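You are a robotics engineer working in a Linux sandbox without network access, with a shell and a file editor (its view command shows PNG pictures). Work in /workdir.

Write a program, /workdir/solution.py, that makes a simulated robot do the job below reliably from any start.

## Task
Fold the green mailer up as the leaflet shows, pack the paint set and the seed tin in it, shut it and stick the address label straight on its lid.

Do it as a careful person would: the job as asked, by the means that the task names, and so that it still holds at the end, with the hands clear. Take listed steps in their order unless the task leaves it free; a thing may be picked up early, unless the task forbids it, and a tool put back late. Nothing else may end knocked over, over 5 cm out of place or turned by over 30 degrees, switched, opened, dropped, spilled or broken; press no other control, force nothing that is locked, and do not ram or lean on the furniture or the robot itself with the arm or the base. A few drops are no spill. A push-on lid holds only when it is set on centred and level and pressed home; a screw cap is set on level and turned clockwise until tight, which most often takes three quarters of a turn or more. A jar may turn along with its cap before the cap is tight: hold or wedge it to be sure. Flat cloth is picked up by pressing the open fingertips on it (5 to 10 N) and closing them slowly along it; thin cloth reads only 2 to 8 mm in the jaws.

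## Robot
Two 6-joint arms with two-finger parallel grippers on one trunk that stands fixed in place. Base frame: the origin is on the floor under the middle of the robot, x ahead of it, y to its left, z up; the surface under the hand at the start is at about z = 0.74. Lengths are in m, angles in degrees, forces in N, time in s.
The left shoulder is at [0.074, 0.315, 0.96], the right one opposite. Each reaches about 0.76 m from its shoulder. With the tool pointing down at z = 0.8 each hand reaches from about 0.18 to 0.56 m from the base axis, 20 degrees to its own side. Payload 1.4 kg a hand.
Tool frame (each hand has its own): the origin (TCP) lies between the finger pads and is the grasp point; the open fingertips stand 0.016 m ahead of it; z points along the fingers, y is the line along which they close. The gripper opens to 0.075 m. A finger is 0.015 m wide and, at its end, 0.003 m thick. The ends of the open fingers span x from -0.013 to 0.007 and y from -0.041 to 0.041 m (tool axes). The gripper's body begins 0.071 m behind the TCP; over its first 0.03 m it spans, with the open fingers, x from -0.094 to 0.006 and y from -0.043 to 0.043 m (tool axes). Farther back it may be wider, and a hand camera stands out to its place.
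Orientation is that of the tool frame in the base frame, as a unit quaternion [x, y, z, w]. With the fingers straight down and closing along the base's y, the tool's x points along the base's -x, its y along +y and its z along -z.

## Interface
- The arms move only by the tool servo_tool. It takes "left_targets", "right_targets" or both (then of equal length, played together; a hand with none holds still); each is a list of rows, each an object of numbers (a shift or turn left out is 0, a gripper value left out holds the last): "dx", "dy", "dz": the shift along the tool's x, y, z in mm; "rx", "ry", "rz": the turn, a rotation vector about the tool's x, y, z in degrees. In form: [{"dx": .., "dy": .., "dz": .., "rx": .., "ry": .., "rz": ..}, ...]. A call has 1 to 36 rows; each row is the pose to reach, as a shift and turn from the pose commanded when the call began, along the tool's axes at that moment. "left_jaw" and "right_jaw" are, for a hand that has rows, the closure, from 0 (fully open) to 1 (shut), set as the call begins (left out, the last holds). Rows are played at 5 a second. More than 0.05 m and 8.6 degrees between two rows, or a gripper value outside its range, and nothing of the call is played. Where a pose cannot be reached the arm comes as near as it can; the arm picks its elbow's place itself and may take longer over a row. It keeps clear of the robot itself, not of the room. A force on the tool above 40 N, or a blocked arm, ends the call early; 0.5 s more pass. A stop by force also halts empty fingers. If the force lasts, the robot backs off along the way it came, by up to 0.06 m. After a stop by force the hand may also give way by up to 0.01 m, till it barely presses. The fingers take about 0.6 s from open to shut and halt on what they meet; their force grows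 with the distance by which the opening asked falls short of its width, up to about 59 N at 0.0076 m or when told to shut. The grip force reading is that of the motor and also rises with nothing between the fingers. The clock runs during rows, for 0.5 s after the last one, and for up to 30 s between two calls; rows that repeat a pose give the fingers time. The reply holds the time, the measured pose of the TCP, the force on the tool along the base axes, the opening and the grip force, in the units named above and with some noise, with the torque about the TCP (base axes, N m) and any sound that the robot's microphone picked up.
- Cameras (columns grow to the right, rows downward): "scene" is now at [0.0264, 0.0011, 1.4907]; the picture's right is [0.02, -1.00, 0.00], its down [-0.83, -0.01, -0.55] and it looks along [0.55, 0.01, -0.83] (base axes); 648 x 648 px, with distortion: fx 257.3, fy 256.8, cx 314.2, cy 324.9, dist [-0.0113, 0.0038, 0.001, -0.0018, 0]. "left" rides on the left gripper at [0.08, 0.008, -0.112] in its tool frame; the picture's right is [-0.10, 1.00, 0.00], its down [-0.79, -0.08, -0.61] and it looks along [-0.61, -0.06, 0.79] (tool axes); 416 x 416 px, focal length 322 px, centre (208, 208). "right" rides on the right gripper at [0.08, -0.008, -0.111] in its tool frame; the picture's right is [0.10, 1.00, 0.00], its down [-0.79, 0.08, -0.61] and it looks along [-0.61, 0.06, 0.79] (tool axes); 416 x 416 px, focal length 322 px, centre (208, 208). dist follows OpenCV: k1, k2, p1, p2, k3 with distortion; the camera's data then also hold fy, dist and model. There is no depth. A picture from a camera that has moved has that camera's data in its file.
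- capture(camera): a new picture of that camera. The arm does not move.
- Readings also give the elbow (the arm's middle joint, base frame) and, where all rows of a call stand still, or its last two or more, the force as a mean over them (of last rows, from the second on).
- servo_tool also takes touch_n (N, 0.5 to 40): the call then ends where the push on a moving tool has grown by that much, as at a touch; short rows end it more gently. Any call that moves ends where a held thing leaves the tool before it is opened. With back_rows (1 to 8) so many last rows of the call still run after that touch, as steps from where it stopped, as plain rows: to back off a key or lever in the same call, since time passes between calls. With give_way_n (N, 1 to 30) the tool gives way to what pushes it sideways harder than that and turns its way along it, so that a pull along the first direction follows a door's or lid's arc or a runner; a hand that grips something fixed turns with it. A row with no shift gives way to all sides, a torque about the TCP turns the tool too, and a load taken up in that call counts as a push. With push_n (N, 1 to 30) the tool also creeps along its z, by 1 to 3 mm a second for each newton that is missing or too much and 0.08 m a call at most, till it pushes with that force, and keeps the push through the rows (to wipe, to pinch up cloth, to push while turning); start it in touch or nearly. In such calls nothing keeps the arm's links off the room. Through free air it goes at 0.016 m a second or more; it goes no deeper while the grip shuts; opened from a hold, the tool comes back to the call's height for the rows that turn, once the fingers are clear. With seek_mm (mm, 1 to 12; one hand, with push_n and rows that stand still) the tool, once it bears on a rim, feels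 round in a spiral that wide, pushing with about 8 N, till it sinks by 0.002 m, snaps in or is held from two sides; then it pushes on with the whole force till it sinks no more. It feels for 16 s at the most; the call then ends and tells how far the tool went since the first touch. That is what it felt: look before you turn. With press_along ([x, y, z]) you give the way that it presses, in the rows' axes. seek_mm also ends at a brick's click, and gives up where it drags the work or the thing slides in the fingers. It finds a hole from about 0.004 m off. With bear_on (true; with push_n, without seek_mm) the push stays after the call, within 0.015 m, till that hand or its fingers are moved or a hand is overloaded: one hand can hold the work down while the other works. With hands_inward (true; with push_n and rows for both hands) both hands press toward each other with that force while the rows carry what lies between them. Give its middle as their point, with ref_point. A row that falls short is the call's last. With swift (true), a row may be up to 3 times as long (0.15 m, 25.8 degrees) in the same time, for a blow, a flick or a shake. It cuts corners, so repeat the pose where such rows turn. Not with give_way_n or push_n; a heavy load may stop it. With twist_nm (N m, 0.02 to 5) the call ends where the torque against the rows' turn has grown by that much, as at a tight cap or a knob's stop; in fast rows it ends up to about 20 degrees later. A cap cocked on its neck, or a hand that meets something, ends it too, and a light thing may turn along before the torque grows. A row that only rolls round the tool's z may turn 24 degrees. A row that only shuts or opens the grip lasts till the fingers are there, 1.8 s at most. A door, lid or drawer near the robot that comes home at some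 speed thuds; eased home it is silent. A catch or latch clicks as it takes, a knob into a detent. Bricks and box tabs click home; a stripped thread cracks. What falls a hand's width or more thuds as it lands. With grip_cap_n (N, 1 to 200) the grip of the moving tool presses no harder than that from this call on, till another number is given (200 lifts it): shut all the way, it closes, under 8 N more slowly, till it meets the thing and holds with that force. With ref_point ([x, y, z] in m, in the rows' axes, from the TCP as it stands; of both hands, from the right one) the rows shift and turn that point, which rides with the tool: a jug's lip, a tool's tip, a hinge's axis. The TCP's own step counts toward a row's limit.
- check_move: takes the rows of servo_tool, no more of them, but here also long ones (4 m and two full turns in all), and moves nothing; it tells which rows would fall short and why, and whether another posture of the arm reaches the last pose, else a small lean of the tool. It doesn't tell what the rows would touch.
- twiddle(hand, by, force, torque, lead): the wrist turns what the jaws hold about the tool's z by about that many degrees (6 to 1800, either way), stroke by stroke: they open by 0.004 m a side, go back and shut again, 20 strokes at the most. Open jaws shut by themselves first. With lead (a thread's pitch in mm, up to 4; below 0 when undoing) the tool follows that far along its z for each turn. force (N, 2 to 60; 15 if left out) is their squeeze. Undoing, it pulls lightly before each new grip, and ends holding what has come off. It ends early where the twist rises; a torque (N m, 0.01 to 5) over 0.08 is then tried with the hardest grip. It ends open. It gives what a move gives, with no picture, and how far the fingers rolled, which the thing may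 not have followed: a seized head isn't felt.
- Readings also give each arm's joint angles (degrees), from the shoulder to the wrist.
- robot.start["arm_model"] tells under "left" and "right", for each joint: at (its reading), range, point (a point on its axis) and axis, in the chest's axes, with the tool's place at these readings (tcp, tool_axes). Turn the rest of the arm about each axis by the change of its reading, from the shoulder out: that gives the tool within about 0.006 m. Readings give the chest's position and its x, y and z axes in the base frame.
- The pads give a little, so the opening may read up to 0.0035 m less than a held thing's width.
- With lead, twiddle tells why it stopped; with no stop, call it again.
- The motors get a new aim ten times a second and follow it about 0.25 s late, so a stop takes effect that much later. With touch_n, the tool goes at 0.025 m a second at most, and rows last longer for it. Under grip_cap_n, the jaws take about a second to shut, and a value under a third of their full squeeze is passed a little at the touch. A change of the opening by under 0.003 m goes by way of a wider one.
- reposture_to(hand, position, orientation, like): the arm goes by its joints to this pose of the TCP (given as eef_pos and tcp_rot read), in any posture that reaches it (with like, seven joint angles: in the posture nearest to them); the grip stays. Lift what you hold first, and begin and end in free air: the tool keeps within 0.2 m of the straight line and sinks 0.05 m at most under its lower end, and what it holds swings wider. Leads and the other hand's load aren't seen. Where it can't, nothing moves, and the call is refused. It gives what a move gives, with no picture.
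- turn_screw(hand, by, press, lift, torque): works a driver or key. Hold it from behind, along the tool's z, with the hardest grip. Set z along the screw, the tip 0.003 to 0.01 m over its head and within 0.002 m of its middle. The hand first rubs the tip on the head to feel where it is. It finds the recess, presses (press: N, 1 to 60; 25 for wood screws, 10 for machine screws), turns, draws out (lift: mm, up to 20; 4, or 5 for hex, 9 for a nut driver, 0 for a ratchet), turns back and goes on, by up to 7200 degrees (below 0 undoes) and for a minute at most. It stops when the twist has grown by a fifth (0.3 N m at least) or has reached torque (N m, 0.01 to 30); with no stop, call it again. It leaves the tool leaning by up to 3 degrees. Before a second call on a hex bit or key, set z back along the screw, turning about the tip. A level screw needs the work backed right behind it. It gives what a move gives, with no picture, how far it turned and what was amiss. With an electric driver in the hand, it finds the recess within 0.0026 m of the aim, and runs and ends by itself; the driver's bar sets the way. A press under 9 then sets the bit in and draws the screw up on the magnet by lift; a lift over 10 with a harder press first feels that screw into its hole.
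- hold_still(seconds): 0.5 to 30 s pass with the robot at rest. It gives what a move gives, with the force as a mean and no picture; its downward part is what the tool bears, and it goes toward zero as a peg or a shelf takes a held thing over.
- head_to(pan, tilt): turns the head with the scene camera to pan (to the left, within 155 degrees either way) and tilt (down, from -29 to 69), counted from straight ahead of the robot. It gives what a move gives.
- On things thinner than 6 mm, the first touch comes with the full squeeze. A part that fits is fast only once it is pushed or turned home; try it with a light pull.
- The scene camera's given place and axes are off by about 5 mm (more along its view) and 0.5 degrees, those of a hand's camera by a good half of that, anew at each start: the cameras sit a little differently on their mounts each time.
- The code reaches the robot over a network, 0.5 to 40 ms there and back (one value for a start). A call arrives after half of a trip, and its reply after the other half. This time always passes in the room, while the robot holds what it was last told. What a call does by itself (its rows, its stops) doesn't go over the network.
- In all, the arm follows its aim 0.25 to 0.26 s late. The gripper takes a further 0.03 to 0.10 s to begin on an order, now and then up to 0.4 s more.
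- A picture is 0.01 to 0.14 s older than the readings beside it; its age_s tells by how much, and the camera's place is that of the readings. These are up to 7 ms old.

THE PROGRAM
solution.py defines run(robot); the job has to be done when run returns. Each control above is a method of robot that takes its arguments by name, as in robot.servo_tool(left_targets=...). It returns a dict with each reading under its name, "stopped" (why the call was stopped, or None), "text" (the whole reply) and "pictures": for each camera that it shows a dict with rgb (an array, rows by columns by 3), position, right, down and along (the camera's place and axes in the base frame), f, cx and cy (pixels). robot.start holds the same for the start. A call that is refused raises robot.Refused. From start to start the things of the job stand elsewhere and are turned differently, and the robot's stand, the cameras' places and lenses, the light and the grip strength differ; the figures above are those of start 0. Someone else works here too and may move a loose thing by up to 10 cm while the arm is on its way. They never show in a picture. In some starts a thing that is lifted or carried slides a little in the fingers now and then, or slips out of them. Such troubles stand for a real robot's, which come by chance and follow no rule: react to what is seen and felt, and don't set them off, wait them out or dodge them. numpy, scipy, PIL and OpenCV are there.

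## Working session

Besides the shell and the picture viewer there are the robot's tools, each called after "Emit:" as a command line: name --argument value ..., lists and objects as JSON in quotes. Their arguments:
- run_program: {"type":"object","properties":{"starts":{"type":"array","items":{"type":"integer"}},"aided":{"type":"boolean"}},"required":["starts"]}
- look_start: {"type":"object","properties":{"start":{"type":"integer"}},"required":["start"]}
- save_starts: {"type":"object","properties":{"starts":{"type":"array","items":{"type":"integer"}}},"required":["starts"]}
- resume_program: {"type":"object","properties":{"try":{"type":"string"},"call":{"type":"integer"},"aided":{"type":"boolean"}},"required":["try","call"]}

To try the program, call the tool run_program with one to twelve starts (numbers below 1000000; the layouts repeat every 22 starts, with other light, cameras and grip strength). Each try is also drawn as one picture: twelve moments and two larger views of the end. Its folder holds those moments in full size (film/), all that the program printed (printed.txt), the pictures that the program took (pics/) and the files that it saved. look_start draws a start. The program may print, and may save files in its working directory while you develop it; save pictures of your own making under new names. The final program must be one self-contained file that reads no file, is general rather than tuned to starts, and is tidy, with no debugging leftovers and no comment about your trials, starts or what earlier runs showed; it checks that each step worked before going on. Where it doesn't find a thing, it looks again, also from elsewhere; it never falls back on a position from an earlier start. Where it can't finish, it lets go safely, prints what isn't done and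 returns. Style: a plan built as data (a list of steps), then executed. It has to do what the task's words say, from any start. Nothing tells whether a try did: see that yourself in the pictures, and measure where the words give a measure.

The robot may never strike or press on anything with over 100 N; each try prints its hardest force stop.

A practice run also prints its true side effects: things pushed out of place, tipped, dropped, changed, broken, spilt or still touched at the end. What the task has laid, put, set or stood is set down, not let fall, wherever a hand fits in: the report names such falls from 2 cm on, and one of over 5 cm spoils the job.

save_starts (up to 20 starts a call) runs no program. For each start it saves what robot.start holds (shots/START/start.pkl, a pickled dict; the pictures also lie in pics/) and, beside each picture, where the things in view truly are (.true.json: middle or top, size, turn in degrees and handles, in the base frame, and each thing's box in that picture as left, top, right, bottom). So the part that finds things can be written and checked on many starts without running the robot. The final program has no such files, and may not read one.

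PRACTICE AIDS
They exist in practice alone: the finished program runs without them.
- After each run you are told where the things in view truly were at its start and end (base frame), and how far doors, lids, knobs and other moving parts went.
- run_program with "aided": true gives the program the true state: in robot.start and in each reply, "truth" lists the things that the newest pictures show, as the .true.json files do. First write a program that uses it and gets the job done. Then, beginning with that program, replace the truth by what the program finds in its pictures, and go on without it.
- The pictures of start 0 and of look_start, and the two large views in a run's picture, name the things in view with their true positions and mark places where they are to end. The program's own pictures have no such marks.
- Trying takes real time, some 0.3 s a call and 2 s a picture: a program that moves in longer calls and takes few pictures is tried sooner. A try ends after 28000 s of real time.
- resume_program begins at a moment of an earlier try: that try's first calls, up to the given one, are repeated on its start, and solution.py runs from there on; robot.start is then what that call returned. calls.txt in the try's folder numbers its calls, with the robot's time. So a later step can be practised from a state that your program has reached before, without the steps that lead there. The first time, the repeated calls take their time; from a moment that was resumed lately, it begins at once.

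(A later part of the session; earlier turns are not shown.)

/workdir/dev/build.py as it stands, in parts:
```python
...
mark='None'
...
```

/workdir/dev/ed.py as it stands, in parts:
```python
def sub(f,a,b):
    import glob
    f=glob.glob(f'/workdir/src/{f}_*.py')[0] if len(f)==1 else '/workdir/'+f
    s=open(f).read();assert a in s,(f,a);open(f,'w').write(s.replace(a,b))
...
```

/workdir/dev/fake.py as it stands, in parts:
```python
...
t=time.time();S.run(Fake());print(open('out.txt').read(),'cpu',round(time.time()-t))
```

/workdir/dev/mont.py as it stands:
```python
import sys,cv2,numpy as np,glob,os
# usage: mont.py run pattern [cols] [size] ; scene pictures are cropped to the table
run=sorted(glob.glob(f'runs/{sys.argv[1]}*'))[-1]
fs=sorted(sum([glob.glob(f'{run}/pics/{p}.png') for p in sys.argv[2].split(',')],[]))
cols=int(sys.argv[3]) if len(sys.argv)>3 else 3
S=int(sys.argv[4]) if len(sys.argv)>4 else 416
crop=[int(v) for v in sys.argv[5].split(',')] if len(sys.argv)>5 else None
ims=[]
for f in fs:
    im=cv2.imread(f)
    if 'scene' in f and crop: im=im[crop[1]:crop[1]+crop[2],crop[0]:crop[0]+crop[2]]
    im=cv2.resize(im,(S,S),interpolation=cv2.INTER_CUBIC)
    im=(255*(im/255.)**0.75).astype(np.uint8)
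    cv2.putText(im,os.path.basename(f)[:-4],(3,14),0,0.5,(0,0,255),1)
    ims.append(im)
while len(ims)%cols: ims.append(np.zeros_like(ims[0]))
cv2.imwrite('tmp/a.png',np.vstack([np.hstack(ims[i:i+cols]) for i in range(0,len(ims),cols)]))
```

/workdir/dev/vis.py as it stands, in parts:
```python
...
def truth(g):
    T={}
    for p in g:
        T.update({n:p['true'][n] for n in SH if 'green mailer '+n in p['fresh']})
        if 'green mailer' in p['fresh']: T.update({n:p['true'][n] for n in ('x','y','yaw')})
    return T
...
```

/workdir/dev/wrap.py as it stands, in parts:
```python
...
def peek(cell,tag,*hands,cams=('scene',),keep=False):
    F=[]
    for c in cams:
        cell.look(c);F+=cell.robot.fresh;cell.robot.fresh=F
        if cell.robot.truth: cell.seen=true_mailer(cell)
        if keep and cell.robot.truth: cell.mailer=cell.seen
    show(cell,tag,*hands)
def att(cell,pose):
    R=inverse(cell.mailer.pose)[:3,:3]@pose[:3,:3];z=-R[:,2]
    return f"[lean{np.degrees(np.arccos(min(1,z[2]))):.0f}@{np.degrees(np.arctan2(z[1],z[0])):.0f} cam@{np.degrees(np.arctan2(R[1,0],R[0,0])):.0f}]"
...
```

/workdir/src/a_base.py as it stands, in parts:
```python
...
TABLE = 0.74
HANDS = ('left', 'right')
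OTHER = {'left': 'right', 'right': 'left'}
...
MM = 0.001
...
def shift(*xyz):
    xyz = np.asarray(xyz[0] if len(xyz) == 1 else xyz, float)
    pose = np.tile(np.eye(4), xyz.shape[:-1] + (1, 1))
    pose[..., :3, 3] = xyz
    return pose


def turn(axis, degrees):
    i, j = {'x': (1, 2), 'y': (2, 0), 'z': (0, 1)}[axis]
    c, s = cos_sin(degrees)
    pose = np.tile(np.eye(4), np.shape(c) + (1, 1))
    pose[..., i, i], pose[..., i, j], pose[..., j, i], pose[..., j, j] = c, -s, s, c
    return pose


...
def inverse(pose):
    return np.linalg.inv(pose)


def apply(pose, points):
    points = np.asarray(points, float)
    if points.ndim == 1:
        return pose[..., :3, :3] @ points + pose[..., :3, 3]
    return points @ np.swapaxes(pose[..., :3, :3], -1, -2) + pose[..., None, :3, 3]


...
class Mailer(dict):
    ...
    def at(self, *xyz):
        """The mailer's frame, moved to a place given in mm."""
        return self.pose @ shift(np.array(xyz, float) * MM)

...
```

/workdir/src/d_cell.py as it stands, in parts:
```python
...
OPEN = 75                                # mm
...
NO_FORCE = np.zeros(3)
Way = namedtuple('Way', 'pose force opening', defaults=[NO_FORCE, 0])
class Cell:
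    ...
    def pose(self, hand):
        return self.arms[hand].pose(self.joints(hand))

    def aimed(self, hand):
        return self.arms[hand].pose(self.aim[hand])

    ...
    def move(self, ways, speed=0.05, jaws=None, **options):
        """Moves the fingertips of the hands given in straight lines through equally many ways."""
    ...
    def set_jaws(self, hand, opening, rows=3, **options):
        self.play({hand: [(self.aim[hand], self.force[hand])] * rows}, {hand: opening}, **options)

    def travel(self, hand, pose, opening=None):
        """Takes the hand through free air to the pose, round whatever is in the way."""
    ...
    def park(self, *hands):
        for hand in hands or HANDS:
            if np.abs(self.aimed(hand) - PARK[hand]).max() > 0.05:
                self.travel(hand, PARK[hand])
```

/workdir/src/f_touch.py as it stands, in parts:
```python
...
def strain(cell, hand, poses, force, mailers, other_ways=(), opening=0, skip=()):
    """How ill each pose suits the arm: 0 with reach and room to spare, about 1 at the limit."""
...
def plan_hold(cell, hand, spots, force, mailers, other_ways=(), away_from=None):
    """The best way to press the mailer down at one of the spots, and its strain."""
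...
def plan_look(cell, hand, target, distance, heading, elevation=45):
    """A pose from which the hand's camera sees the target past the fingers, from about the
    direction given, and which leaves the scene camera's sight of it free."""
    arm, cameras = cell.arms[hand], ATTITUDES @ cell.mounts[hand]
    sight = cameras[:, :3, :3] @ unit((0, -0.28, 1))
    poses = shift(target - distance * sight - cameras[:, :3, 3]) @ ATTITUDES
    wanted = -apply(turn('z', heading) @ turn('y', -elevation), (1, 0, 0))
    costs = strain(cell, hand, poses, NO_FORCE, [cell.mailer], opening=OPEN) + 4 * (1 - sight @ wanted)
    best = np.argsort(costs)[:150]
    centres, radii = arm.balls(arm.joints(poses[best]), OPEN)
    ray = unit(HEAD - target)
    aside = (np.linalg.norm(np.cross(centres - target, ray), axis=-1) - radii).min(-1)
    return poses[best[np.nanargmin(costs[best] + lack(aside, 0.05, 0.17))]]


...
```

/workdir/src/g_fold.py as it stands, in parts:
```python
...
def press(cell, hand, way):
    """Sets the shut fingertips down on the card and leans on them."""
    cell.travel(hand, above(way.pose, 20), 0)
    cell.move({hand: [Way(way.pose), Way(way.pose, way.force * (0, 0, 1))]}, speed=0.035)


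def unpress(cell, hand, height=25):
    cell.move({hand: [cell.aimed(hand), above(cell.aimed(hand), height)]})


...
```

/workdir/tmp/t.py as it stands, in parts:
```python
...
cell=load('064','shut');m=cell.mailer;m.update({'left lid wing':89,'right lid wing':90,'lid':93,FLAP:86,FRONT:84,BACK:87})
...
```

```bash
cd /workdir && cat src/h_pack.py src/i_shut.py; echo ------; cat dev/common.py dev/build.py dev/f1.py dev/f7.py dev/f10.py dev/f11.py dev/f12.py dev/f13.py dev/f14.py
```

```text
# -------------------------------------------------------------------------------------- packing

PAINTS, TIN = 'paint set', 'seed tin'
BERTH = {PAINTS: -42, TIN: 36}           # along the mailer's x


def grasp(middle, tilt, lean=0):
    """The tool's pose with its pads on both sides of a thing, leaning back along the thing's x."""
    return middle @ shift(0, 0, 2.5 * MM) @ turn('x', lean) @ DOWN @ turn('y', -tilt) @ shift(MM, 0, -9 * MM)


def plan_packing(cell, hand, name):
    """The ways to take hold of the thing and to set it down in the box, and the worst strain."""
    block, mailer = cell.blocks[name], cell.mailer
    width, height = block.size[1] / MM, block.size[2] / MM
    turns, places = ((0, 180), (3, 5)) if name == PAINTS else (range(0, 360, 15), (4, 12, 20))
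    plans = []
    for tilt in range(25, 56, 5):
        picks = [[Way(above(grasp(block.pose @ turn('z', yaw), tilt, lean), abs(lean) / 3), opening=OPEN)]
                 for lean in (0, 5, -5, 10, -10) for yaw in turns]
        drops = [[Way(above(grasp(mailer.at(BERTH[name], y, CARD + height / 2) @ turn('z', 90 + yaw), tilt), z), opening=width + 10)
                  for z in (85, 40, 0)] for yaw in (0, -10, 10) for y in places]
        (pick,), pick_cost = best_ways(cell, hand, picks, [mailer], skip=(name, 'board'))
        drop, drop_cost = best_ways(cell, hand, drops, [mailer] * 3, skip=(name,))
        plans.append((pick, drop, max(pick_cost, drop_cost)))
    return min(plans, key=lambda plan: plan[2] + 2 * abs(plan[0].pose[2, 1]))


def pack(cell, hand, name):
    for _ in range(4):
        block = cell.blocks[name]
        pick, drop, worst = plan_packing(cell, hand, name)
        print(name, worst, att(cell, pick.pose), att(cell, drop[-1].pose))
        cell.travel(hand, above(pick.pose, 50), OPEN)
        probe(cell, 'over', hand)
        cell.look('scene');cell.blocks[name] = true_block(cell, name)
        if np.abs(cell.blocks[name].pose - block.pose).max() < 0.005:
            break
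    cell.move({hand: [pick] * 2})
    cell.set_jaws(hand, 0, 6, grip_cap_n=25)
    probe(cell, 'gripped', hand)
    cell.move({hand: [above(pick.pose, 30)]})
    del cell.blocks[name]
    length, width, _ = np.array(block.size) / MM
    cell.arms[hand].load = [(*apply(inverse(pick.pose) @ block.pose, (x * MM, 0, 0)) / MM, width / 2 + 3)
                            for x in np.linspace(-1, 1, 5) * (length - width) * 0.6]
    cell.travel(hand, drop[0].pose)
    probe(cell, 'carried', hand)
    cell.move({hand: [above(drop[-1].pose, 8)]})
    cell.move({hand: [Way(drop[-1].pose, np.array([0, 0, -1.5]))] * 2}, speed=0.02)
    probe(cell, 'down', hand)
    cell.set_jaws(hand, drop[-1].opening)
    cell.arms[hand].load = []
    unpress(cell, hand, 75)
    cell.blocks[name] = Block(drop[-1].pose @ inverse(pick.pose) @ block.pose, block.size)


# ------------------------------------------------------------------------------------- shutting

FLAP = 'tuck flap'


def fold_wing(cell, hand):
    """At first the fingers bear on the wing's edge, which bends the lid least."""
    s, mailer, wing = SIDE[hand], cell.mailer, hand + ' lid wing'
    x, y, hooked = s * 121, 176, (-s, 1, -0.6)
    entry = [Touch(mailer, wing, spot, point=hooked) for spot in ((s * 150, y, 22), (x, y, 10), (x, y, 0))]
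    fold = [Touch(mailer.changed({wing: angle, 'lid': mailer['lid'] + 12 * cos_sin(angle)[0]}), wing, (x, y, 0), 2,
                  point=hooked if angle < 60 else None) for angle in np.linspace(mailer[wing] + 14, 146, 11)]
    ease = arc(fold[-1].mailer, {wing: 75, 'lid': mailer['lid']}, wing, (x, y, 0), 0, (x, y, 10))
    stroke(cell, hand, entry + fold, ease, [(-5, 0), (-5, -10), (-5, 10)], 4.5, 20, slice(-len(ease), None))
    cell.mailer[wing] = 87


def fold_flap(cell, hand):
    """Pinches the tuck flap and turns it about its crease, while the lid stays upright."""
    s, mailer = SIDE[hand], cell.mailer
    stages = [(mailer, 45), (mailer, 0)] + [(mailer.changed({FLAP: angle, 'lid': 0}), back) for angle, back in zip(
        (*np.linspace(mailer[FLAP] + 15, 176 - mailer[BACK], 7), 72, 58, 58), (0,) * 9 + (45,))]
    states = [state for state, _ in stages]
    frames = [state.frames()[FLAP] for state in states]
    options = [[Way(frame @ shift(s * x * MM, 42 * MM, 0) @ turn('z', -s * slant) @ turn('x', 90) @ turn('z', roll)
                    @ shift(0, 0, -back * MM)) for frame, (_, back) in zip(frames, stages)]
               for slant in range(40, 71, 10) for x in (60, 50) for roll in (0, 180)]
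    hold, _ = plan_ridge(cell, OTHER[hand], states[::8])
    ways, worst = best_ways(cell, hand, options, states, [hold], [FLAP])
    press(cell, OTHER[hand], hold)
    cell.travel(hand, ways[0].pose, 30)
    cell.move({hand: [ways[1]] * 2})
    probe(cell, 'astride', hand)
    cell.set_jaws(hand, 0, 6, grip_cap_n=60)
    probe(cell, 'pinched', hand)
    cell.move({hand: ways[2:-3]})
    cell.wait(20)
    probe(cell, 'turned', hand)
    cell.move({hand: ways[-3:-1]})
    cell.set_jaws(hand, 20)
    cell.move({hand: ways[-1:]})
    unpress(cell, OTHER[hand])
    cell.mailer.update({FLAP: 55, 'lid': 0})


def lower_lid(cell, hand):
    """With the fingertips astride the flap's crease, presses the lid down so that its wings go in."""
    s, mailer = SIDE[hand], cell.mailer
    states = [mailer.changed({'lid': angle}) for angle in np.linspace(mailer['lid'], 80, 9)]
    crests = [apply(state.frames()[FLAP], (s * 15 * MM, 0, 0)) for state in states]
    options = [[Way(shift(crest) @ turn('z', mailer['yaw']) @ turn('y', s * lean) @ turn('z', roll) @ DOWN @ shift(0, 0, -15 * MM),
                    np.array([0, 0, -np.interp(state['lid'], (10, 30, 80), (5, 3.5, 1.8))]), 20)
                for state, crest in zip(states, crests)] for lean in (10, 20, 0, 30, 40) for roll in (0, 180)]
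    ways, worst = best_ways(cell, hand, options, states)
    cell.travel(hand, above(ways[0].pose, 25), 20)
    cell.follow(hand, ways, 6, speed=0.035)
    cell.wait(20)
    cell.move({hand: [Way(way.pose) for way in ways[:3:-1]] + [above(ways[4].pose, 25)]})
    cell.mailer['lid'] = 48


def tuck_flap(cell, hand):
    """Pushes the flap in behind the front wall, while the other hand backs the lid's crease. The
    fingertip's friction first holds the lid up and then draws it down."""
    s, mailer, other = SIDE[hand], cell.mailer, OTHER[hand]
    # lid, flap, push, drag towards the flap's edge, gap
    stages = [(mailer['lid'], mailer[FLAP], 0, 0, 15), (mailer['lid'], mailer[FLAP] + 4, 0.8, -0.4, 0),
              (49, max(68, mailer[FLAP] + 8), 1.8, -1.1, 0), (48, 80, 2.8, -1.5, 0), (48, 92, 3.3, -1.1, 0),
              (49, 101, 3.3, -0.6, 0), (52, 107, 3.3, -0.2, 0), (57, 107, 3.3, 0.1, 0), (62, 106, 3.3, 0.4, 0),
              (66, 104, 3.2, 0.7, 0), (70, 101, 2.8, 1.2, 0), (70, 96, 0, 0.3, 0), (68, 96, 0, 0, 25)]
    touches = [Touch(mailer.changed({'lid': lid, FLAP: flap}), FLAP, (s * 4, 270, gap), push) for lid, flap, push, _, gap in stages]
    stops, cost = plan_stroke(cell, other, [Touch(mailer, BACK, (s * 10, 104, gap), 2, point=(s * 0.7, 0.15, -1)) for gap in (15, 0)])
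    ways, worst = plan_stroke(cell, hand, touches, stops)
    print(cost, worst, att(cell, stops[1].pose), *[att(cell, w.pose) for w in ways[::4]])
    cell.travel(other, stops[0].pose, 0)
    cell.travel(hand, ways[0].pose, 0)
    back = mailer.pose[:3, 1]
    for way, touch, (*_, drag, _) in zip(ways, touches, stages):
        force = way.force + touch.mailer.frames()[FLAP][:3, 1] * drag
        given = np.clip((cell.pose(other) - cell.aimed(other))[:3, 3] @ back, 0, 0.01)
        cell.move({hand: [Way(shift(given * back) @ way.pose, force)], other: [Way(stops[1].pose, -0.9 * back * (force @ back))]})
        peek(cell, 'tuck', hand, other, cams=[other, hand])
    unpress(cell, other, 60)
    cell.mailer.update({FLAP: 97, 'lid': 68})


def press_lid(cell, hand):
    mailer, spot = cell.mailer, (SIDE[hand] * 10, 215, 0)
    down = arc(mailer, {'lid': 182 - mailer[BACK], FLAP: 88}, 'lid', spot, (2, 4), step=6)
    ways, worst = plan_stroke(cell, hand, [Touch(mailer, 'lid', (*spot[:2], 15))] + down)
    cell.travel(hand, ways[0].pose, 0)
    cell.follow(hand, ways[1:], 8, speed=0.03)
    cell.wait(30)
    probe(cell, 'shut', hand)
    unpress(cell, hand, 50)
    cell.mailer.update({FLAP: 90, 'lid': 90})
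------
def upright(cell,hand,point):
    d=point[:2]-cell.arms[hand].foot[:2,3]
    return shift(point)@turn('z',np.degrees(np.arctan2(d[1],d[0])))@DOWN@turn('y',-np.clip((np.linalg.norm(d)-0.36)*150,8,40))@shift(0,0,-0.016)
def drag(cell,goal,spots={'left':(-125,20),'right':(125,20)}):
    goal=cell.mailer.changed(goal)
    P={h:upright(cell,h,cell.mailer.at(*spots[h],CARD)[:3,3]) for h in HANDS};F=np.array([0,0,-5.])
    G={h:upright(cell,h,goal.at(*spots[h],CARD)[:3,3]) for h in HANDS};D={h:F+2.8*unit(apply(G[h],TIP)-apply(P[h],TIP)) for h in HANDS}
    for h in HANDS: cell.travel(h,above(P[h],20),0)
    cell.move({h:[P[h],Way(P[h],F),Way(P[h],D[h]),Way(G[h],D[h])] for h in HANDS},speed=0.04)
    cell.move({h:[cell.pose(h),above(cell.pose(h),30)] for h in HANDS})
    cell.mailer=goal
QUIET=[]
def probe(cell,tag,hand):
    if not any(tag.startswith(q) for q in QUIET): peek(cell,tag,hand,cams=[hand])
def do(cell,name,f,*a):
    f(cell,*a);k=len(cell.robot.pics);V=watch(cell);T={}
    cell.mailer=m=fit_mailer(V,cell.mailer,[n for n in STEP_TO if 'top' not in n and n not in cell.locked])
    for p in cell.robot.pics[k:]:
        p['watch']=name
        T.update({n:v for n,v in p['true'].items() if n in('x','y','yaw') and 'green mailer' in p['fresh'] or 'green mailer '+n in p['fresh']})
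    if not T: cell.mailer=Mailer(p['mailer'])
    mark(cell,name);print('     misfit',*[f'{SH.get(n,n)}{m[n]-T[n]:+.0f}' for n in T if abs(m[n]-T[n])>4])
def true_block(cell,name):
    if name not in cell.robot.truth: return cell.blocks[name]
    t=cell.robot.truth[name];g=cell.gauge
    return Block(shift(np.array(t['centre'])+(g[0]*MM,g[1]*MM,0))@turn('z',t['yaw']),tuple(t['size']))
import sys,glob
# build.py experiment [run mark]
src=''.join(open(f).read() for f in sorted(glob.glob('/workdir/src/*.py')))
mark='None'
if len(sys.argv)>2:
    d=glob.glob(f'/workdir/runs/{sys.argv[2]}*')[0];mark=open(f'{d}/mark_{sys.argv[3]}.txt').read();print(d.split('/')[-1],'call',mark[1:mark.index(',')])
open('/workdir/solution.py','w').write(src+open('/workdir/dev/wrap.py').read()+f'\nnan=np.nan\nMARK={mark}\n'+open('/workdir/dev/common.py').read()+open(f'/workdir/dev/{sys.argv[1]}.py').read())
compile(open('/workdir/solution.py').read(),'s','exec')
def main(cell):
    survey(cell)
    t=cell.robot.truth['green mailer'];m=cell.mailer
    cell.gauge=(m['x']-t['centre'][0]*1000,m['y']-t['centre'][1]*1000,0.3)
    cell.blocks['feeder']=Block(shift(0.503,-0.296,0.777)@turn('z',-100),(0.12,0.118,0.076))
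    cell.blocks['label']=Block(shift(0.459,-0.288,0.812)@turn('z',-100),(0.06,0.08,0.01))
    cell.blocks['leaflet']=Block(shift(0.83,0.07,0.89),(0.1,0.48,0.3))
    cell.blocks['board']=Block(shift(0.456,0.405,0.754)@turn('z',6),(0.13,0.18,0.028))
    for h in HANDS: calibrate(cell,h)
    mark(cell,'cal')
QUIET=['a']
def main(cell):
    do(cell,'near',drag,dict(x=338,yaw=-90))
    do(cell,'wing',prise_wing,'left')
    do(cell,'out',drag,dict(x=418,yaw=-90))
    do(cell,'rear',crease_front,'left')
    do(cell,'back1',raise_back,'left')
    do(cell,'front',stand_front,'left')
    do(cell,'back2',stand_back,'left')
    for h in HANDS:
        for w in (BACK,FRONT): do(cell,h[0]+w[0],fold_ear,h,w)
QUIET=['a']
def main(cell):
  do(cell,'pl',prise_side,'left')
  do(cell,'pr',prise_side,'right')
  for h in HANDS:
    do(cell,'r'+h,raise_side,h)
    assert cell.mailer[h+' outer wall']>30
    roll_side(cell,h)
    do(cell,'s'+h,seat_side,h)
QUIET=['a']
def main(cell):
    h='right'
    QUIET.append('f')
    do(cell,'r'+h,raise_side,h)
    QUIET.pop()
    assert cell.mailer[h+' outer wall']>30
    do(cell,'o'+h,roll_side,h)
    do(cell,'s'+h,seat_side,h)
QUIET=['a']
def main(cell):
    for h in HANDS: cell.locked.update(side_panels(h));cell.mailer.update(zip(side_panels(h), (90, 84, 96, 90, 90)))
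    for h in []:
        do(cell,'w'+h,fold_wing,h)
        assert cell.mailer[h+' lid wing']>70
    do(cell,'flap',fold_flap,'left')
    assert cell.mailer[FLAP]>35
    do(cell,'lower',lower_lid,'left')
    assert cell.mailer['lid']>30
    do(cell,'tuck',tuck_flap,'left')
    assert cell.mailer[FLAP]>80
    do(cell,'shut',press_lid,'left')
QUIET=['a']
def main(cell):
    do(cell,'tuck',tuck_flap,'left')
    assert cell.mailer[FLAP]>80
    do(cell,'shut',press_lid,'left')
    cell.wait(30);peek(cell,'later')
def pinch(label,pitch,slant,roll): return label@shift(0,-31*MM,0)@turn('x',-pitch)@turn('z',slant)@turn('x',-90)@turn('z',roll)@shift(0,0,-8*MM)
def lab(cell,tag,*h):
    peek(cell,tag,*h,cams=['left','right']);t=cell.robot.truth['address label'];print('     ',{k:v for k,v in t.items() if k not in('name','box')})
def main(cell):
    m=cell.mailer;m.update({'left lid wing':89,'right lid wing':90,'lid':95,FLAP:86,FRONT:84,BACK:87})
    h='right';cell.look('scene');L=true_block(cell,'address label').pose
    cell.blocks['feeder']=Block(L@shift(0,0.055,-0.0375),(0.12,0.118,0.075))
    cell.travel('left',plan_look(cell,'left',L[:3,3],0.36,105,20),OPEN)
    g=lambda y,z,p=25:pinch(L@shift(0,y*MM,z*MM),p,-15,0)
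    cell.travel(h,g(-35,15),36);lab(cell,'before',h)
    del cell.blocks['label']
    cell.move({h:[g(0,4)]*2},speed=0.03);lab(cell,'astride',h)
    cell.set_jaws(h,0,6,grip_cap_n=60);lab(cell,'pinched',h)
    for y,z in ((0,14),(2,26),(6,45),(6,80)):
        cell.move({h:[g(y,z)]},speed=0.02);lab(cell,f'up{z}',h)
    mark(cell,'peeled')
    cell.travel('left',plan_look(cell,'left',m.at(20,0,80)[:3,3],0.28,85,20),OPEN)
    q=lambda z,p=30:pinch(m.at(20,2,64+z),p,-15,0)
    cell.travel(h,q(90));lab(cell,'over',h)
    mark(cell,'over')
```

```bash
cd /workdir && cat dev/wrap.py dev/fake.py dev/st.py dev/last.py o.sh dev/ed.py
```

```text
# ===== development wrapper =====
import pickle, sys, traceback, base64, zlib, time
np.set_printoptions(suppress=True, linewidth=200, precision=1)
SH={'front wall':'F','back wall':'B','lid':'lid','tuck flap':'tuck'}
for s_ in HANDS:
    for n_,k_ in (('front ear','fe'),('back ear','be'),('outer wall','o'),('wall top','t'),('inner wall','i'),('lid wing','w')): SH[s_+' '+n_]=s_[0].upper()+k_
class Spy:
    def __init__(s, r): s.r=r; s.start=r.start; s.Refused=r.Refused; s.n=0; s.truth={}; s.pics=[]; s.t=0; s.fresh=[]; s.note(r.start)
    def note(s, o):
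        s.t=o.get('t',s.t)
        if o.get('truth') is not None:
            s.fresh=[t['name'] for t in o['truth']]
            for t in o['truth']: s.truth[t['name']]=t
    def __getattr__(s, k):
        def f(**kw):
            s.n+=1; o=getattr(s.r,k)(**kw); s.note(o)
            for line in o['text'].splitlines():
                if any(w in line for w in ('click','thud','sound','heard','crack')): print('   sound',s.t,line[:100])
            return o
        return f
def true_mailer(cell):
    T=cell.robot.truth; m=Mailer(cell.mailer or {})
    for n in SH:
        if 'green mailer '+n in cell.robot.fresh: m[n]=T['green mailer '+n]['now']
    if 'green mailer' in cell.robot.fresh:
        t=T['green mailer']; d=getattr(cell,'gauge',(0,0,0)); m.update(x=t['centre'][0]*1000+d[0],y=t['centre'][1]*1000+d[1],yaw=t['yaw']+d[2],tilt=t['tilt'])
    m.fresh=[n for n in SH if 'green mailer '+n in cell.robot.fresh]+['x','y','yaw','tilt']*('green mailer' in cell.robot.fresh)
    return m
LAST=Mailer()
def brief(m):
    c=[n for n in ('x','y','yaw','tilt',*SH) if n in m.fresh and abs(m[n]-LAST[n])>1.4];LAST.update({n:m[n] for n in c})
    return ' '.join(f"{SH.get(n,n)}={m[n]:.0f}" for n in c)
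def show(cell, tag='', *hands):
    s=f"{cell.robot.t:.0f} #{cell.robot.n} {tag} "; I=inverse(cell.mailer.pose)
    for h in hands:
        s+=f"{h[0]}{np.round(apply(I@cell.pose(h),TIP)/MM).astype(int).tolist()} e{np.round(I[:3,:3]@(apply(cell.pose(h),TIP)-apply(cell.aimed(h),TIP))/MM).astype(int).tolist()} F{np.round(I[:3,:3]@cell.push(h),1).tolist()} w{cell.grip(h):.0f} "
    print((s+(brief(true_mailer(cell)) if cell.robot.truth else '')).replace(', ',','))
_look=Cell.look
def look_(s,c):
    v=_look(s,c); s.robot.pics.append(dict(n=s.robot.n,cam=c,picture=v.lens,pose=v.pose,balls=[s.arms[h].balls(s.joints(h),s.grip(h)) for h in HANDS],mailer=dict(s.mailer or {}),true=dict(true_mailer(s)),truth=dict(s.robot.truth),fresh=s.robot.fresh,tool={h:s.pose(h) for h in HANDS})); return v
Cell.look=look_
def plain(v):
    if isinstance(v,Mailer): return ('@M',{k:float(x) for k,x in v.items()})
    if isinstance(v,Block): return ('@B',plain(v.pose),plain(v.size))
    if isinstance(v,Arm): return ('@A','left' if v.foot[1,3]>0 else 'right',plain(v.error))
    if isinstance(v,np.ndarray): return ('@N',v.tolist())
    if isinstance(v,np.generic): return v.item()
    if isinstance(v,dict): return {k:plain(x) for k,x in v.items()}
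    if isinstance(v,(list,tuple,set)): return [plain(x) for x in v]
    return v
def rich(v):
    if isinstance(v,tuple):
        if v[0]=='@M': return Mailer(v[1])
        if v[0]=='@B': return Block(rich(v[1]),rich(v[2]))
        if v[0]=='@N': return np.array(v[1])
        a=Arm(v[1]); a.error=rich(v[2]); return a
    if isinstance(v,dict): return {k:rich(x) for k,x in v.items()}
    if isinstance(v,list): return [rich(x) for x in v]
    return v
def mark(cell,name):
    open(f'mark_{name}.txt','w').write(repr((cell.robot.n,plain({k:v for k,v in cell.__dict__.items() if k not in('robot','reply')}))))
    show(cell,'== '+str(name))
def run(robot):
    spy=Spy(robot); out=sys.stdout; sys.stdout=open('out.txt','w',buffering=1)
    try:
        if MARK:
            cell=Cell.__new__(Cell); cell.__dict__.update(rich(MARK[1])); cell.__dict__.setdefault("clicks",0); cell.unsure=set(cell.__dict__.get("unsure",HANDS)); cell.locked=set(cell.__dict__.get("locked",[])); cell.robot=spy; cell.reply=robot.start; spy.n=MARK[0]
            if 'left_eef_pos' not in robot.start: cell.wait(0.5)
        else: cell=Cell(spy)
        main(cell)
    except Exception: print([(f.name,f.lineno) for f in traceback.extract_tb(sys.exc_info()[2])][1:], repr(sys.exc_info()[1])[:400])
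    sys.stdout.close(); sys.stdout=out
    pickle.dump(spy.pics,open('views.pkl','wb'))
def peek(cell,tag,*hands,cams=('scene',),keep=False):
    F=[]
    for c in cams:
        cell.look(c);F+=cell.robot.fresh;cell.robot.fresh=F
        if cell.robot.truth: cell.seen=true_mailer(cell)
        if keep and cell.robot.truth: cell.mailer=cell.seen
    show(cell,tag,*hands)
def att(cell,pose):
    R=inverse(cell.mailer.pose)[:3,:3]@pose[:3,:3];z=-R[:,2]
    return f"[lean{np.degrees(np.arccos(min(1,z[2]))):.0f}@{np.degrees(np.arctan2(z[1],z[0])):.0f} cam@{np.degrees(np.arctan2(R[1,0],R[0,0])):.0f}]"
def told(cell,tag,plan):
    ways,hold,c=plan;A=[att(cell,w.pose) for w in ways]
    print(tag,f'strain {c:.2f} hold',att(cell,hold.pose),(apply(inverse(cell.mailer.pose)@hold.pose,TIP)/MM).round()[:2],'push',*[a for i,a in enumerate(A) if i==0 or a!=A[i-1]]);return ways,hold
def terms(cell,hand,way,mailer,others):
    arm,o=cell.arms[hand],cell.arms[OTHER[hand]];q=arm.joints(way.pose);led=q+arm.lead(q,way.force)
    s=np.minimum(q-arm.LOW,arm.HIGH-q);c,r=arm.balls(np.nan_to_num(q),0);add=np.r_[np.repeat([0.1,0.016,0.011,0.005],2),np.zeros(len(r)-8)]
    G={'table':c[:,2]-TABLE+add-r,**{k:b.distance(c)-r for k,b in cell.blocks.items()},**{SH.get(n,n):mailer.distance(c,[p for p in PANELS if p!=n])+add-r for n in PANELS}}
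    k=min(G,key=lambda k:G[k].min())
    ap=min([min(cell.apart({hand:q,OTHER[hand]:o.joints(w.pose)},dict(left=0,right=0)),cell.apart({hand:led,OTHER[hand]:o.joints(w.pose)+o.lead(o.joints(w.pose),w.force)},dict(left=0,right=0))) for w in others]+[1])
    return f"{att(cell,way.pose)} J{s.argmin()+1}:{s.min():.0f} {k}#{G[k].argmin()}:{G[k].min()/MM:.0f} ap{ap/MM:.0f} sag{np.linalg.norm((arm.read_pose(led)-arm.read_pose(q))[:3,3])/MM:.0f}"
_pp=plan_pair
def plan_pair(cell,hand,touches,*a,**k):
    ways,hold,c=_pp(cell,hand,touches,*a,**k)
    C=[strain(cell,hand,w.pose[None],w.force,[t.mailer],[hold])[0] for w,t in zip(ways,touches)]
    for i in sorted(np.argsort(C)[-2:]):
        if C[i]>0.6: print(f'   way{i} {C[i]:.1f}',terms(cell,hand,ways[i],touches[i].mailer,[hold]))
    C=[strain(cell,OTHER[hand],hold.pose[None],hold.force,[t.mailer],ways)[0] for t in touches[k.get('held',slice(None))]];i=np.argmax(C)
    if C[i]>0.6: print(f'   hold{i} {C[i]:.1f}',terms(cell,OTHER[hand],hold,touches[i].mailer,ways))
    told(cell,sys._getframe(2).f_code.co_name,(ways,hold,c))
    return ways,hold,c
def told(cell,tag,plan):
    ways,hold,c=plan;A=[att(cell,ways[i].pose) for i in np.linspace(0,len(ways)-1,4).astype(int)]
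    print(tag,f'strain {c:.2f} hold',att(cell,hold.pose),(apply(inverse(cell.mailer.pose)@hold.pose,TIP)/MM).round()[:2],'push',*[a for i,a in enumerate(A) if i==0 or a!=A[i-1]]);return ways,hold
def told_best(cell,best,cost,ways):
    who=sys._getframe(2).f_code.co_name
    if who not in('plan_packing',): print(who,'best',best,round(cost,2),att(cell,ways[0].pose),att(cell,ways[-1].pose))
"""Dry run of solution.py on a robot that follows perfectly."""
import sys,os,pickle,numpy as np,time
sys.path.insert(0,'/workdir');os.chdir('/workdir/tmp')
import solution as S
class Fake:
    class Refused(Exception): pass
    def __init__(s):
        s.start=pickle.load(open('/workdir/shots/16/start.pkl','rb'));s.t=0;s.start.pop('truth',None)
        st=S.rich(S.MARK[1]);s.P=st['command'];s.w={h:st['opening'][h]/1000 for h in S.HANDS};s.start.update(s.rep())
    def rep(s):
        o=dict(t=s.t,text='',stopped=None)
        for h in S.HANDS: o.update({h+'_eef_pos':s.P[h][:3,3],h+'_tcp_rot':S.Rotation.from_matrix(s.P[h][:3,:3]).as_quat(),h+'_grip_width':s.w[h],h+'_joint angles':[0]*7})
        return o
    def check_move(s,**k): return dict(text='')
    def hold_still(s,seconds): s.t+=seconds;return s.rep()
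    def reposture_to(s,**k): return s.rep()
    def head_to(s,**k): return s.rep()
    def capture(s,camera): return dict(text='',pictures=s.start['pictures'])
    def servo_tool(s,**k):
        for h in S.HANDS:
            if h+'_targets' in k:
                r=list(k[h+'_targets'][-1].values());s.P[h]=s.P[h]@S.rigid(np.array(r[:3])/1000,r[3:]);n=len(k[h+'_targets'])
            if h+'_jaw' in k: s.w[h]=0.075*(1-k[h+'_jaw'])
        s.t+=n*0.2+0.5;return s.rep()
t=time.time();S.run(Fake());print(open('out.txt').read(),'cpu',round(time.time()-t))
import sys,glob
sys.argv=['x'];exec(open('/workdir/dev/vis.py').read());exec(open('/workdir/dev/common.py').read())
def load(run,name):
    cell=Cell.__new__(Cell);cell.__dict__.update(rich(eval(open(glob.glob(f'/workdir/runs/{run}*')[0]+f'/mark_{name}.txt').read(),dict(nan=np.nan))[1]));return cell
import sys,glob,os
# last.py slice cols size [crop] : montage of the newest run's pictures
run=sorted(glob.glob('runs/*'))[-1];f=sorted(glob.glob(run+'/pics/*.png'),key=lambda p:int(os.path.basename(p).split('_')[0]))
f=eval('f['+sys.argv[1]+']')
os.system("python3 dev/mont.py %s '%s' %s"%(run[5:8],','.join(os.path.basename(x)[:-4] for x in f),' '.join(sys.argv[2:])))
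cat $(ls -d /workdir/runs/* | tail -1)/out.txt
def sub(f,a,b):
    import glob
    f=glob.glob(f'/workdir/src/{f}_*.py')[0] if len(f)==1 else '/workdir/'+f
    s=open(f).read();assert a in s,(f,a);open(f,'w').write(s.replace(a,b))
def put(f,name,text):
    """replace the top-level def"""
    import glob,re
    f=glob.glob(f'/workdir/src/{f}_*.py')[0] if len(f)==1 else '/workdir/'+f
    s=open(f).read();m=re.search(r'^def '+name+r'\(.*?(?=^\n\n\S|\Z)',s,re.S|re.M)
    text=text.strip('\n')+'\n'
    s=s[:m.start()]+text+s[m.end():] if m else s+'\n\n'+text
    open(f,'w').write(s)
```

```bash
cd /workdir && sh o.sh | tail -12 && python3 - <<'E'
import sys;sys.path.insert(0,'dev')
from ed import *
sub('f',"""    costs = strain(cell, hand, poses, NO_FORCE, [cell.mailer], opening=OPEN) + 4 * (1 - sight @ wanted)""",
"""    other = Way(cell.aimed(OTHER[hand]), opening=OPEN)
    costs = strain(cell, hand, poses, NO_FORCE, [cell.mailer], [other], OPEN) + 4 * (1 - sight @ wanted)""")
E
cat > dev/f15.py <<'E'
def pinch(label,pitch,slant,roll): return label@shift(0,-31*MM,0)@turn('x',-pitch)@turn('z',slant)@turn('x',-90)@turn('z',roll)@shift(0,0,-8*MM)
def lab(cell,tag,*h,cams=['left','right']):
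    peek(cell,tag,*h,cams=cams);t=cell.robot.truth['address label'];b=cell.robot.truth['green mailer']
    M=shift(b['centre'][0],b['centre'][1],TABLE)@turn('z',b['yaw'])
    print('     ',(apply(inverse(M),t['centre'])/MM).round(1),round(t['yaw']-b['yaw'],1),{k:v for k,v in t.items() if k not in('name','box','centre','yaw','size')})
def main(cell):
    m=cell.mailer;h='right'
    q=lambda a,z=0,p=30:pinch(m.at(20,40,64+z)@turn('x',-a)@shift(0,-69*MM,0)@turn('x',a)@shift(0,31*MM,0),p,-15,0)
    cell.park('left')
    cell.travel(h,q(35,30))
    cell.travel('left',plan_look(cell,'left',m.at(20,0,80)[:3,3],0.28,95,15),OPEN)
    lab(cell,'over',h,cams=['scene','left','right'])
    mark(cell,'over')
    for a,z in ((35,8),(35,0),(28,0),(20,0),(14,0),(10,0)):
        cell.move({h:[q(a,z)]*2},speed=0.02);lab(cell,f'down{a},{z}',h,cams=['left'])
    mark(cell,'laid')
E
python3 dev/build.py f15 066 peeled && python3 dev/fake.py | tail -3
```

```text
1697 #1278 pinched r[300,68,83] e[-1,2,7] F[0.3,1.0,-2.5] w0 
      {'centre': [0.468, -0.294, 0.82], 'size': [0.05, 0.076, 0.0], 'yaw': -100.0, 'tilt': 0, 'foot_top_z': [0.815, 0.826]}
1698 #1282 up14 r[302,66,87] e[1,0,1] F[-0.1,0.5,-0.4] w0 
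      {'centre': [0.466, -0.295, 0.822], 'size': [0.05, 0.076, 0.0], 'yaw': -100.0, 'tilt': 5, 'foot_top_z': [0.815, 0.829]}
1700 #1286 up26 r[301,68,99] e[0,0,0] F[-0.1,0.3,-0.1] w0 
      {'centre': [0.467, -0.294, 0.828], 'size': [0.05, 0.076, 0.0], 'yaw': -100.0, 'tilt': 18, 'foot_top_z': [0.815, 0.84]}
1701 #1290 up45 r[301,72,117] e[-1,0,0] F[-0.0,0.4,0.2] w0 
      {'centre': [0.469, -0.295, 0.84], 'size': [0.05, 0.076, 0.0], 'yaw': -100.0, 'tilt': 30, 'foot_top_z': [0.821, 0.859]}
1704 #1294 up80 r[301,73,154] e[0,1,2] F[-0.1,0.2,0.1] w0 
      {'centre': [0.47, -0.294, 0.878], 'size': [0.05, 0.076, 0.0], 'yaw': -100.0, 'tilt': 30, 'foot_top_z': [0.859, 0.896]}
1704 #1294 == peeled 
[('main', 1630), ('travel', 825), ('play', 728)] Trouble('right hand would fall short: row 19, 20, 21, 22, 23 (row 19: the arm would meet the other arm; short by 0.008 m and 0.0 degrees; no clear posture reaches the last pose from here; it does with the tool turned by [9.0, 9.0, 8.0] degrees about the base axes)')
066_start16 call 1294
17 #1305 over r[21,-12,129] e[-1,-1,-2] F[-0.0,0.3,-0.1] w0 
[('main', 1624), ('lab', 1615)] KeyError('address label')
 cpu 1
```

Emit:
resume_program --try "066_start16" --call 1294 --aided true

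```text
start 16: the program ran to its end; ended at 1722 s after 11 calls; force stops 0; side effects: kit label is still touched; picture: runs/067_start16/film.png
truly, at the start (base frame, m): green mailer middle [0.44, 0.021, 0.741], turned -94.0 degrees; paint set middle [0.459, 0.448, 0.758], turned 6.0 degrees; green mailer inside top [0.444, 0.021, 0.743], turned -94.0 degrees; seed tin middle [0.468, 0.358, 0.758], turned 6.0 degrees; address label middle [0.467, -0.293, 0.815], turned -100.0 degrees; green mailer left front ear middle [0.36, 0.141, 0.741], turned to -0.0 degrees (shut 90.0, open 0.0); green mailer left wall top middle [0.45, 0.181, 0.741], turned to 0.0 degrees (shut 90.0, open 0.0); green mailer left inner wall middle [0.452, 0.215, 0.741], turned to 0.0 degrees (shut 90.0, open 0.0); green mailer left outer wall middle [0.447, 0.146, 0.741], turned to -0.0 degrees (shut 90.0, open 0.0); green mailer front wall middle [0.352, 0.026, 0.741], turned to 0.0 degrees (shut 90.0, open 0.0); green mailer left back ear middle [0.533, 0.13, 0.741], turned to 0.0 degrees (shut 90.0, open 0.0); label feeder middle [0.511, -0.301, 0.777], turned -100.0 degrees; gift board middle [0.464, 0.4, 0.744], turned 6.0 degrees; green mailer back wall middle [0.528, 0.016, 0.741], turned to -0.0 degrees (shut 90.0, open 0.0); green mailer right inner wall middle [0.428, -0.173, 0.741], turned to 0.0 degrees (shut 90.0, open 0.0); green mailer right front ear middle [0.346, -0.088, 0.741], turned to -0.0 degrees (shut 90.0, open 0.0)
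truly, at the end (base frame, m): address label middle [0.425, -0.006, 0.853], turned -97.0 degrees; green mailer left wall top middle [0.427, 0.106, 0.805], turned to 81.7 degrees (shut 90.0, open 0.0); green mailer lid middle [0.42, 0.016, 0.802], turned to 95.4 degrees (shut 90.0, open 0.0); green mailer left outer wall middle [0.428, 0.11, 0.773], turned to 89.6 degrees (shut 90.0, open 0.0); green mailer right wall top middle [0.403, -0.072, 0.805], turned to 83.8 degrees (shut 90.0, open 0.0); green mailer tuck flap middle [0.364, 0.024, 0.772], turned to 83.5 degrees (shut 90.0, open 0.0); green mailer front wall middle [0.356, 0.025, 0.773], turned to 84.1 degrees (shut 90.0, open 0.0); green mailer left front ear middle [0.393, 0.111, 0.774], turned to 89.5 degrees (shut 90.0, open 0.0); green mailer right lid wing middle [0.409, -0.064, 0.779], turned to 92.8 degrees (shut 90.0, open 0.0); green mailer right inner wall middle [0.403, -0.069, 0.774], turned to 95.5 degrees (shut 90.0, open 0.0); green mailer right front ear middle [0.368, -0.068, 0.774], turned to 89.5 degrees (shut 90.0, open 0.0); green mailer right outer wall middle [0.402, -0.076, 0.773], turned to 89.5 degrees (shut 90.0, open 0.0); green mailer back wall middle [0.473, 0.009, 0.773], turned to 86.9 degrees (shut 90.0, open 0.0); gift board middle [0.464, 0.4, 0.744], turned 6.0 degrees; label feeder middle [0.511, -0.301, 0.777], turned -100.0 degrees; mailer leaflet middle [0.881, 0.059, 0.873], turned -90.0 degrees
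truly, parts that move: green mailer left front ear turns from 90 (shut) to 0 (open) degrees: -0 at the start, -0 to 89.5 on the way, 89.5 at the end; green mailer left wall top turns from 90 (shut) to 0 (open) degrees: 0 at the start, 0 to 81.7 on the way, 81.7 at the end; green mailer left inner wall turns from 90 (shut) to 0 (open) degrees: 0 at the start, 0 to 97.6 on the way, 97.6 at the end; green mailer left outer wall turns from 90 (shut) to 0 (open) degrees: -0 at the start, -0 to 89.6 on the way, 89.6 at the end; green mailer front wall turns from 90 (shut) to 0 (open) degrees: 0 at the start, 0 to 84.1 on the way, 84.1 at the end; green mailer left back ear turns from 90 (shut) to 0 (open) degrees: 0 at the start, 0 to 0 on the way, 0 at the end; green mailer back wall turns from 90 (shut) to 0 (open) degrees: -0 at the start, -0 to 86.9 on the way, 86.9 at the end; green mailer right inner wall turns from 90 (shut) to 0 (open) degrees: 0 at the start, 0 to 95.5 on the way, 95.5 at the end
```

```bash
cd /workdir && sh o.sh && python3 dev/last.py -8: 4 400
```

```text
1722 #1305 over r[21,-13,129] e[-1,-1,-2] F[-0.3,0.8,0.1] w0 F=84 B=87 lid=95 tuck=84 Lfe=90 Lo=90 Lt=82 Li=98 Lw=89 Rfe=90 Ro=90 Rt=84 Ri=96 Rw=93
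[('main', 1624), ('lab', 1615)] KeyError('green mailer')
```

View /workdir/tmp/a.png

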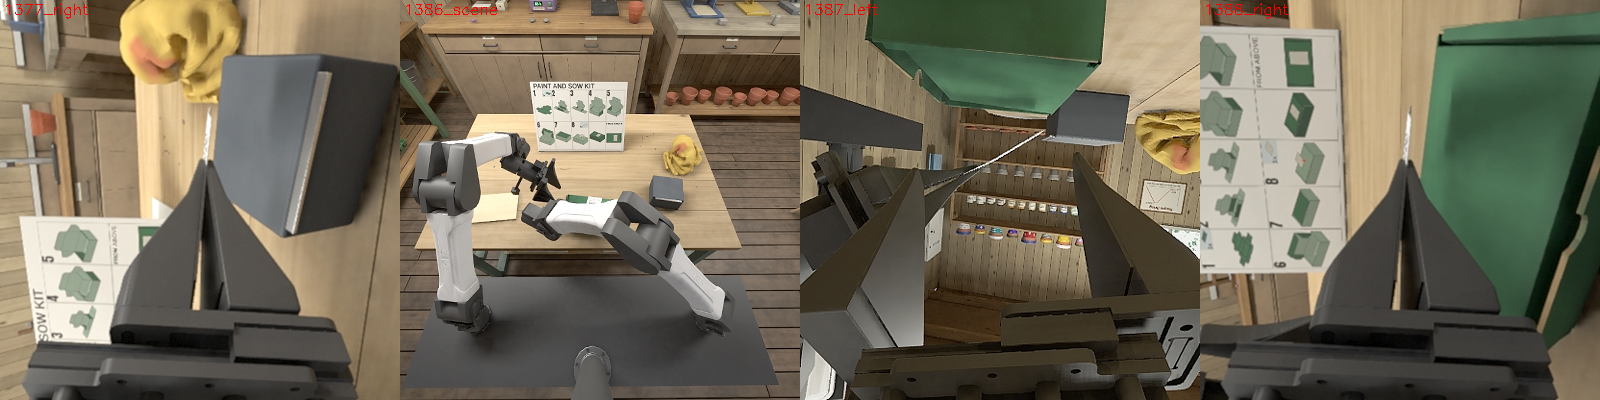

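```bash
cd /workdir && cat > dev/f15.py <<'E'
def pinch(label,pitch,slant,roll): return label@shift(0,-31*MM,0)@turn('x',-pitch)@turn('z',slant)@turn('x',-90)@turn('z',roll)@shift(0,0,-8*MM)
def lab(cell,tag,*h,cams=['left','right']):
    peek(cell,tag,*h,cams=cams)
    if 'address label' not in cell.robot.fresh: return
    t=cell.robot.truth['address label']
    M=shift(-cell.gauge[0]*MM,-cell.gauge[1]*MM,0)@cell.mailer.pose
    print('     ',(apply(inverse(M),t['centre'])/MM).round(1),round(t['yaw']-cell.mailer['yaw'],1),{k:v for k,v in t.items() if k not in('name','box','centre','yaw','size')})
def main(cell):
    m=cell.mailer;h='right';print(m['x'],m['y'],m['yaw'])
    q=lambda a,z=0,p=30:pinch(m.at(20,40,64+z)@turn('x',-a)@shift(0,-69*MM,0)@turn('x',a)@shift(0,31*MM,0),p,-15,0)
    cell.park('left')
    cell.travel(h,q(35,30))
    cell.travel('left',plan_look(cell,'left',m.at(20,0,80)[:3,3],0.28,95,15),OPEN)
    lab(cell,'over',h,cams=['left'])
    mark(cell,'over')
    for a,z in ((35,8),(35,0),(28,0),(20,0),(14,0),(10,0)):
        cell.move({h:[q(a,z)]*2},speed=0.02);lab(cell,f'down{a},{z}',h,cams=['left'])
    mark(cell,'laid')
    hold,c=plan_hold(cell,'left',[(20,26,64)],np.array([0,0,-3.]),[m],[Way(q(10),opening=20)]);print(c,att(cell,hold.pose))
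    press(cell,'left',hold);lab(cell,'held',*HANDS)
    mark(cell,'held')
    cell.set_jaws(h,10);lab(cell,'open',h)
    cell.move({h:[shift(-0.03*m.pose[:3,1])@q(10)]},speed=0.02);lab(cell,'back',h)
    cell.move({h:[shift(-0.06*m.pose[:3,1])@q(10,20)]},speed=0.03)
    unpress(cell,'left');lab(cell,'off',h)
    mark(cell,'off')
E
python3 dev/build.py f15 066 peeled && python3 dev/fake.py | tail -8
```

```text
066_start16 call 1294
0.0632384835665809 [lean50@165 cam@-138]
29 #1327 held l[13,23,50] e[-7,-3,-19] F[-0.6,0.2,0.9] w0 r[23,-24,70] e[1,-1,-3] F[0.1,-0.0,0.1] w0 
29 #1327 == held 
30 #1331 open r[23,-24,70] e[1,-1,-3] F[0.1,-0.0,0.1] w10 
32 #1335 back r[22,-54,71] e[0,-1,-2] F[-0.1,0.3,0.0] w10 
36 #1341 off r[20,-84,96] e[-2,-1,3] F[0.2,0.8,-0.5] w10 
36 #1341 == off 
 cpu 2
```

Emit:
resume_program --try "066_start16" --call 1294 --aided true

```text
start 16: the program ran to its end; ended at 1742 s after 47 calls; force stops 0; side effects: none; picture: runs/068_start16/film.png
truly, at the start (base frame, m): green mailer middle [0.44, 0.021, 0.741], turned -94.0 degrees; paint set middle [0.459, 0.448, 0.758], turned 6.0 degrees; green mailer inside top [0.444, 0.021, 0.743], turned -94.0 degrees; seed tin middle [0.468, 0.358, 0.758], turned 6.0 degrees; address label middle [0.467, -0.293, 0.815], turned -100.0 degrees; green mailer left front ear middle [0.36, 0.141, 0.741], turned to -0.0 degrees (shut 90.0, open 0.0); green mailer left wall top middle [0.45, 0.181, 0.741], turned to 0.0 degrees (shut 90.0, open 0.0); green mailer left inner wall middle [0.452, 0.215, 0.741], turned to 0.0 degrees (shut 90.0, open 0.0); green mailer left outer wall middle [0.447, 0.146, 0.741], turned to -0.0 degrees (shut 90.0, open 0.0); green mailer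 front wall middle [0.352, 0.026, 0.741], turned to 0.0 degrees (shut 90.0, open 0.0); green mailer left back ear middle [0.533, 0.13, 0.741], turned to 0.0 degrees (shut 90.0, open 0.0); label feeder middle [0.511, -0.301, 0.777], turned -100.0 degrees; gift board middle [0.464, 0.4, 0.744], turned 6.0 degrees; green mailer back wall middle [0.528, 0.016, 0.741], turned to -0.0 degrees (shut 90.0, open 0.0); green mailer right inner wall middle [0.428, -0.173, 0.741], turned to 0.0 degrees (shut 90.0, open 0.0); green mailer right front ear middle [0.346, -0.088, 0.741], turned to -0.0 degrees (shut 90.0, open 0.0)
truly, at the end (base frame, m): green mailer middle [0.414, 0.017, 0.741], turned -98.0 degrees; address label middle [0.418, -0.007, 0.804], turned -97.0 degrees; green mailer lid middle [0.418, 0.016, 0.802], turned to 95.4 degrees (shut 90.0, open 0.0); green mailer back wall middle [0.471, 0.009, 0.773], turned to 86.9 degrees (shut 90.0, open 0.0); green mailer front wall middle [0.354, 0.025, 0.773], turned to 84.1 degrees (shut 90.0, open 0.0); green mailer tuck flap middle [0.362, 0.024, 0.772], turned to 83.5 degrees (shut 90.0, open 0.0); green mailer right wall top middle [0.401, -0.072, 0.805], turned to 83.8 degrees (shut 90.0, open 0.0); green mailer right lid wing middle [0.408, -0.064, 0.779], turned to 92.8 degrees (shut 90.0, open 0.0); green mailer right inner wall middle [0.402, -0.068, 0.774], turned to 95.5 degrees (shut 90.0, open 0.0); green mailer left wall top middle [0.426, 0.107, 0.805], turned to 81.7 degrees (shut 90.0, open 0.0); green mailer right front ear middle [0.367, -0.067, 0.774], turned to 89.5 degrees (shut 90.0, open 0.0); green mailer right outer wall middle [0.401, -0.076, 0.773], turned to 89.5 degrees (shut 90.0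, open 0.0); green mailer left inner wall middle [0.425, 0.103, 0.775], turned to 97.6 degrees (shut 90.0, open 0.0); green mailer left outer wall middle [0.426, 0.11, 0.773], turned to 89.6 degrees (shut 90.0, open 0.0); label feeder middle [0.511, -0.301, 0.777], turned -100.0 degrees; gift board middle [0.464, 0.4, 0.744], turned 6.0 degrees
truly, parts that move: green mailer left front ear turns from 90 (shut) to 0 (open) degrees: -0 at the start, -0 to 89.5 on the way, 89.5 at the end; green mailer left wall top turns from 90 (shut) to 0 (open) degrees: 0 at the start, 0 to 81.7 on the way, 81.7 at the end; green mailer left inner wall turns from 90 (shut) to 0 (open) degrees: 0 at the start, 0 to 97.6 on the way, 97.6 at the end; green mailer left outer wall turns from 90 (shut) to 0 (open) degrees: -0 at the start, -0 to 89.6 on the way, 89.6 at the end; green mailer front wall turns from 90 (shut) to 0 (open) degrees: 0 at the start, 0 to 84.1 on the way, 84.1 at the end; green mailer left back ear turns from 90 (shut) to 0 (open) degrees: 0 at the start, 0 to 0 on the way, 0 at the end; green mailer back wall turns from 90 (shut) to 0 (open) degrees: -0 at the start, -0 to 86.9 on the way, 86.9 at the end; green mailer right inner wall turns from 90 (shut) to 0 (open) degrees: 0 at the start, 0 to 95.5 on the way, 95.5 at the end
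```

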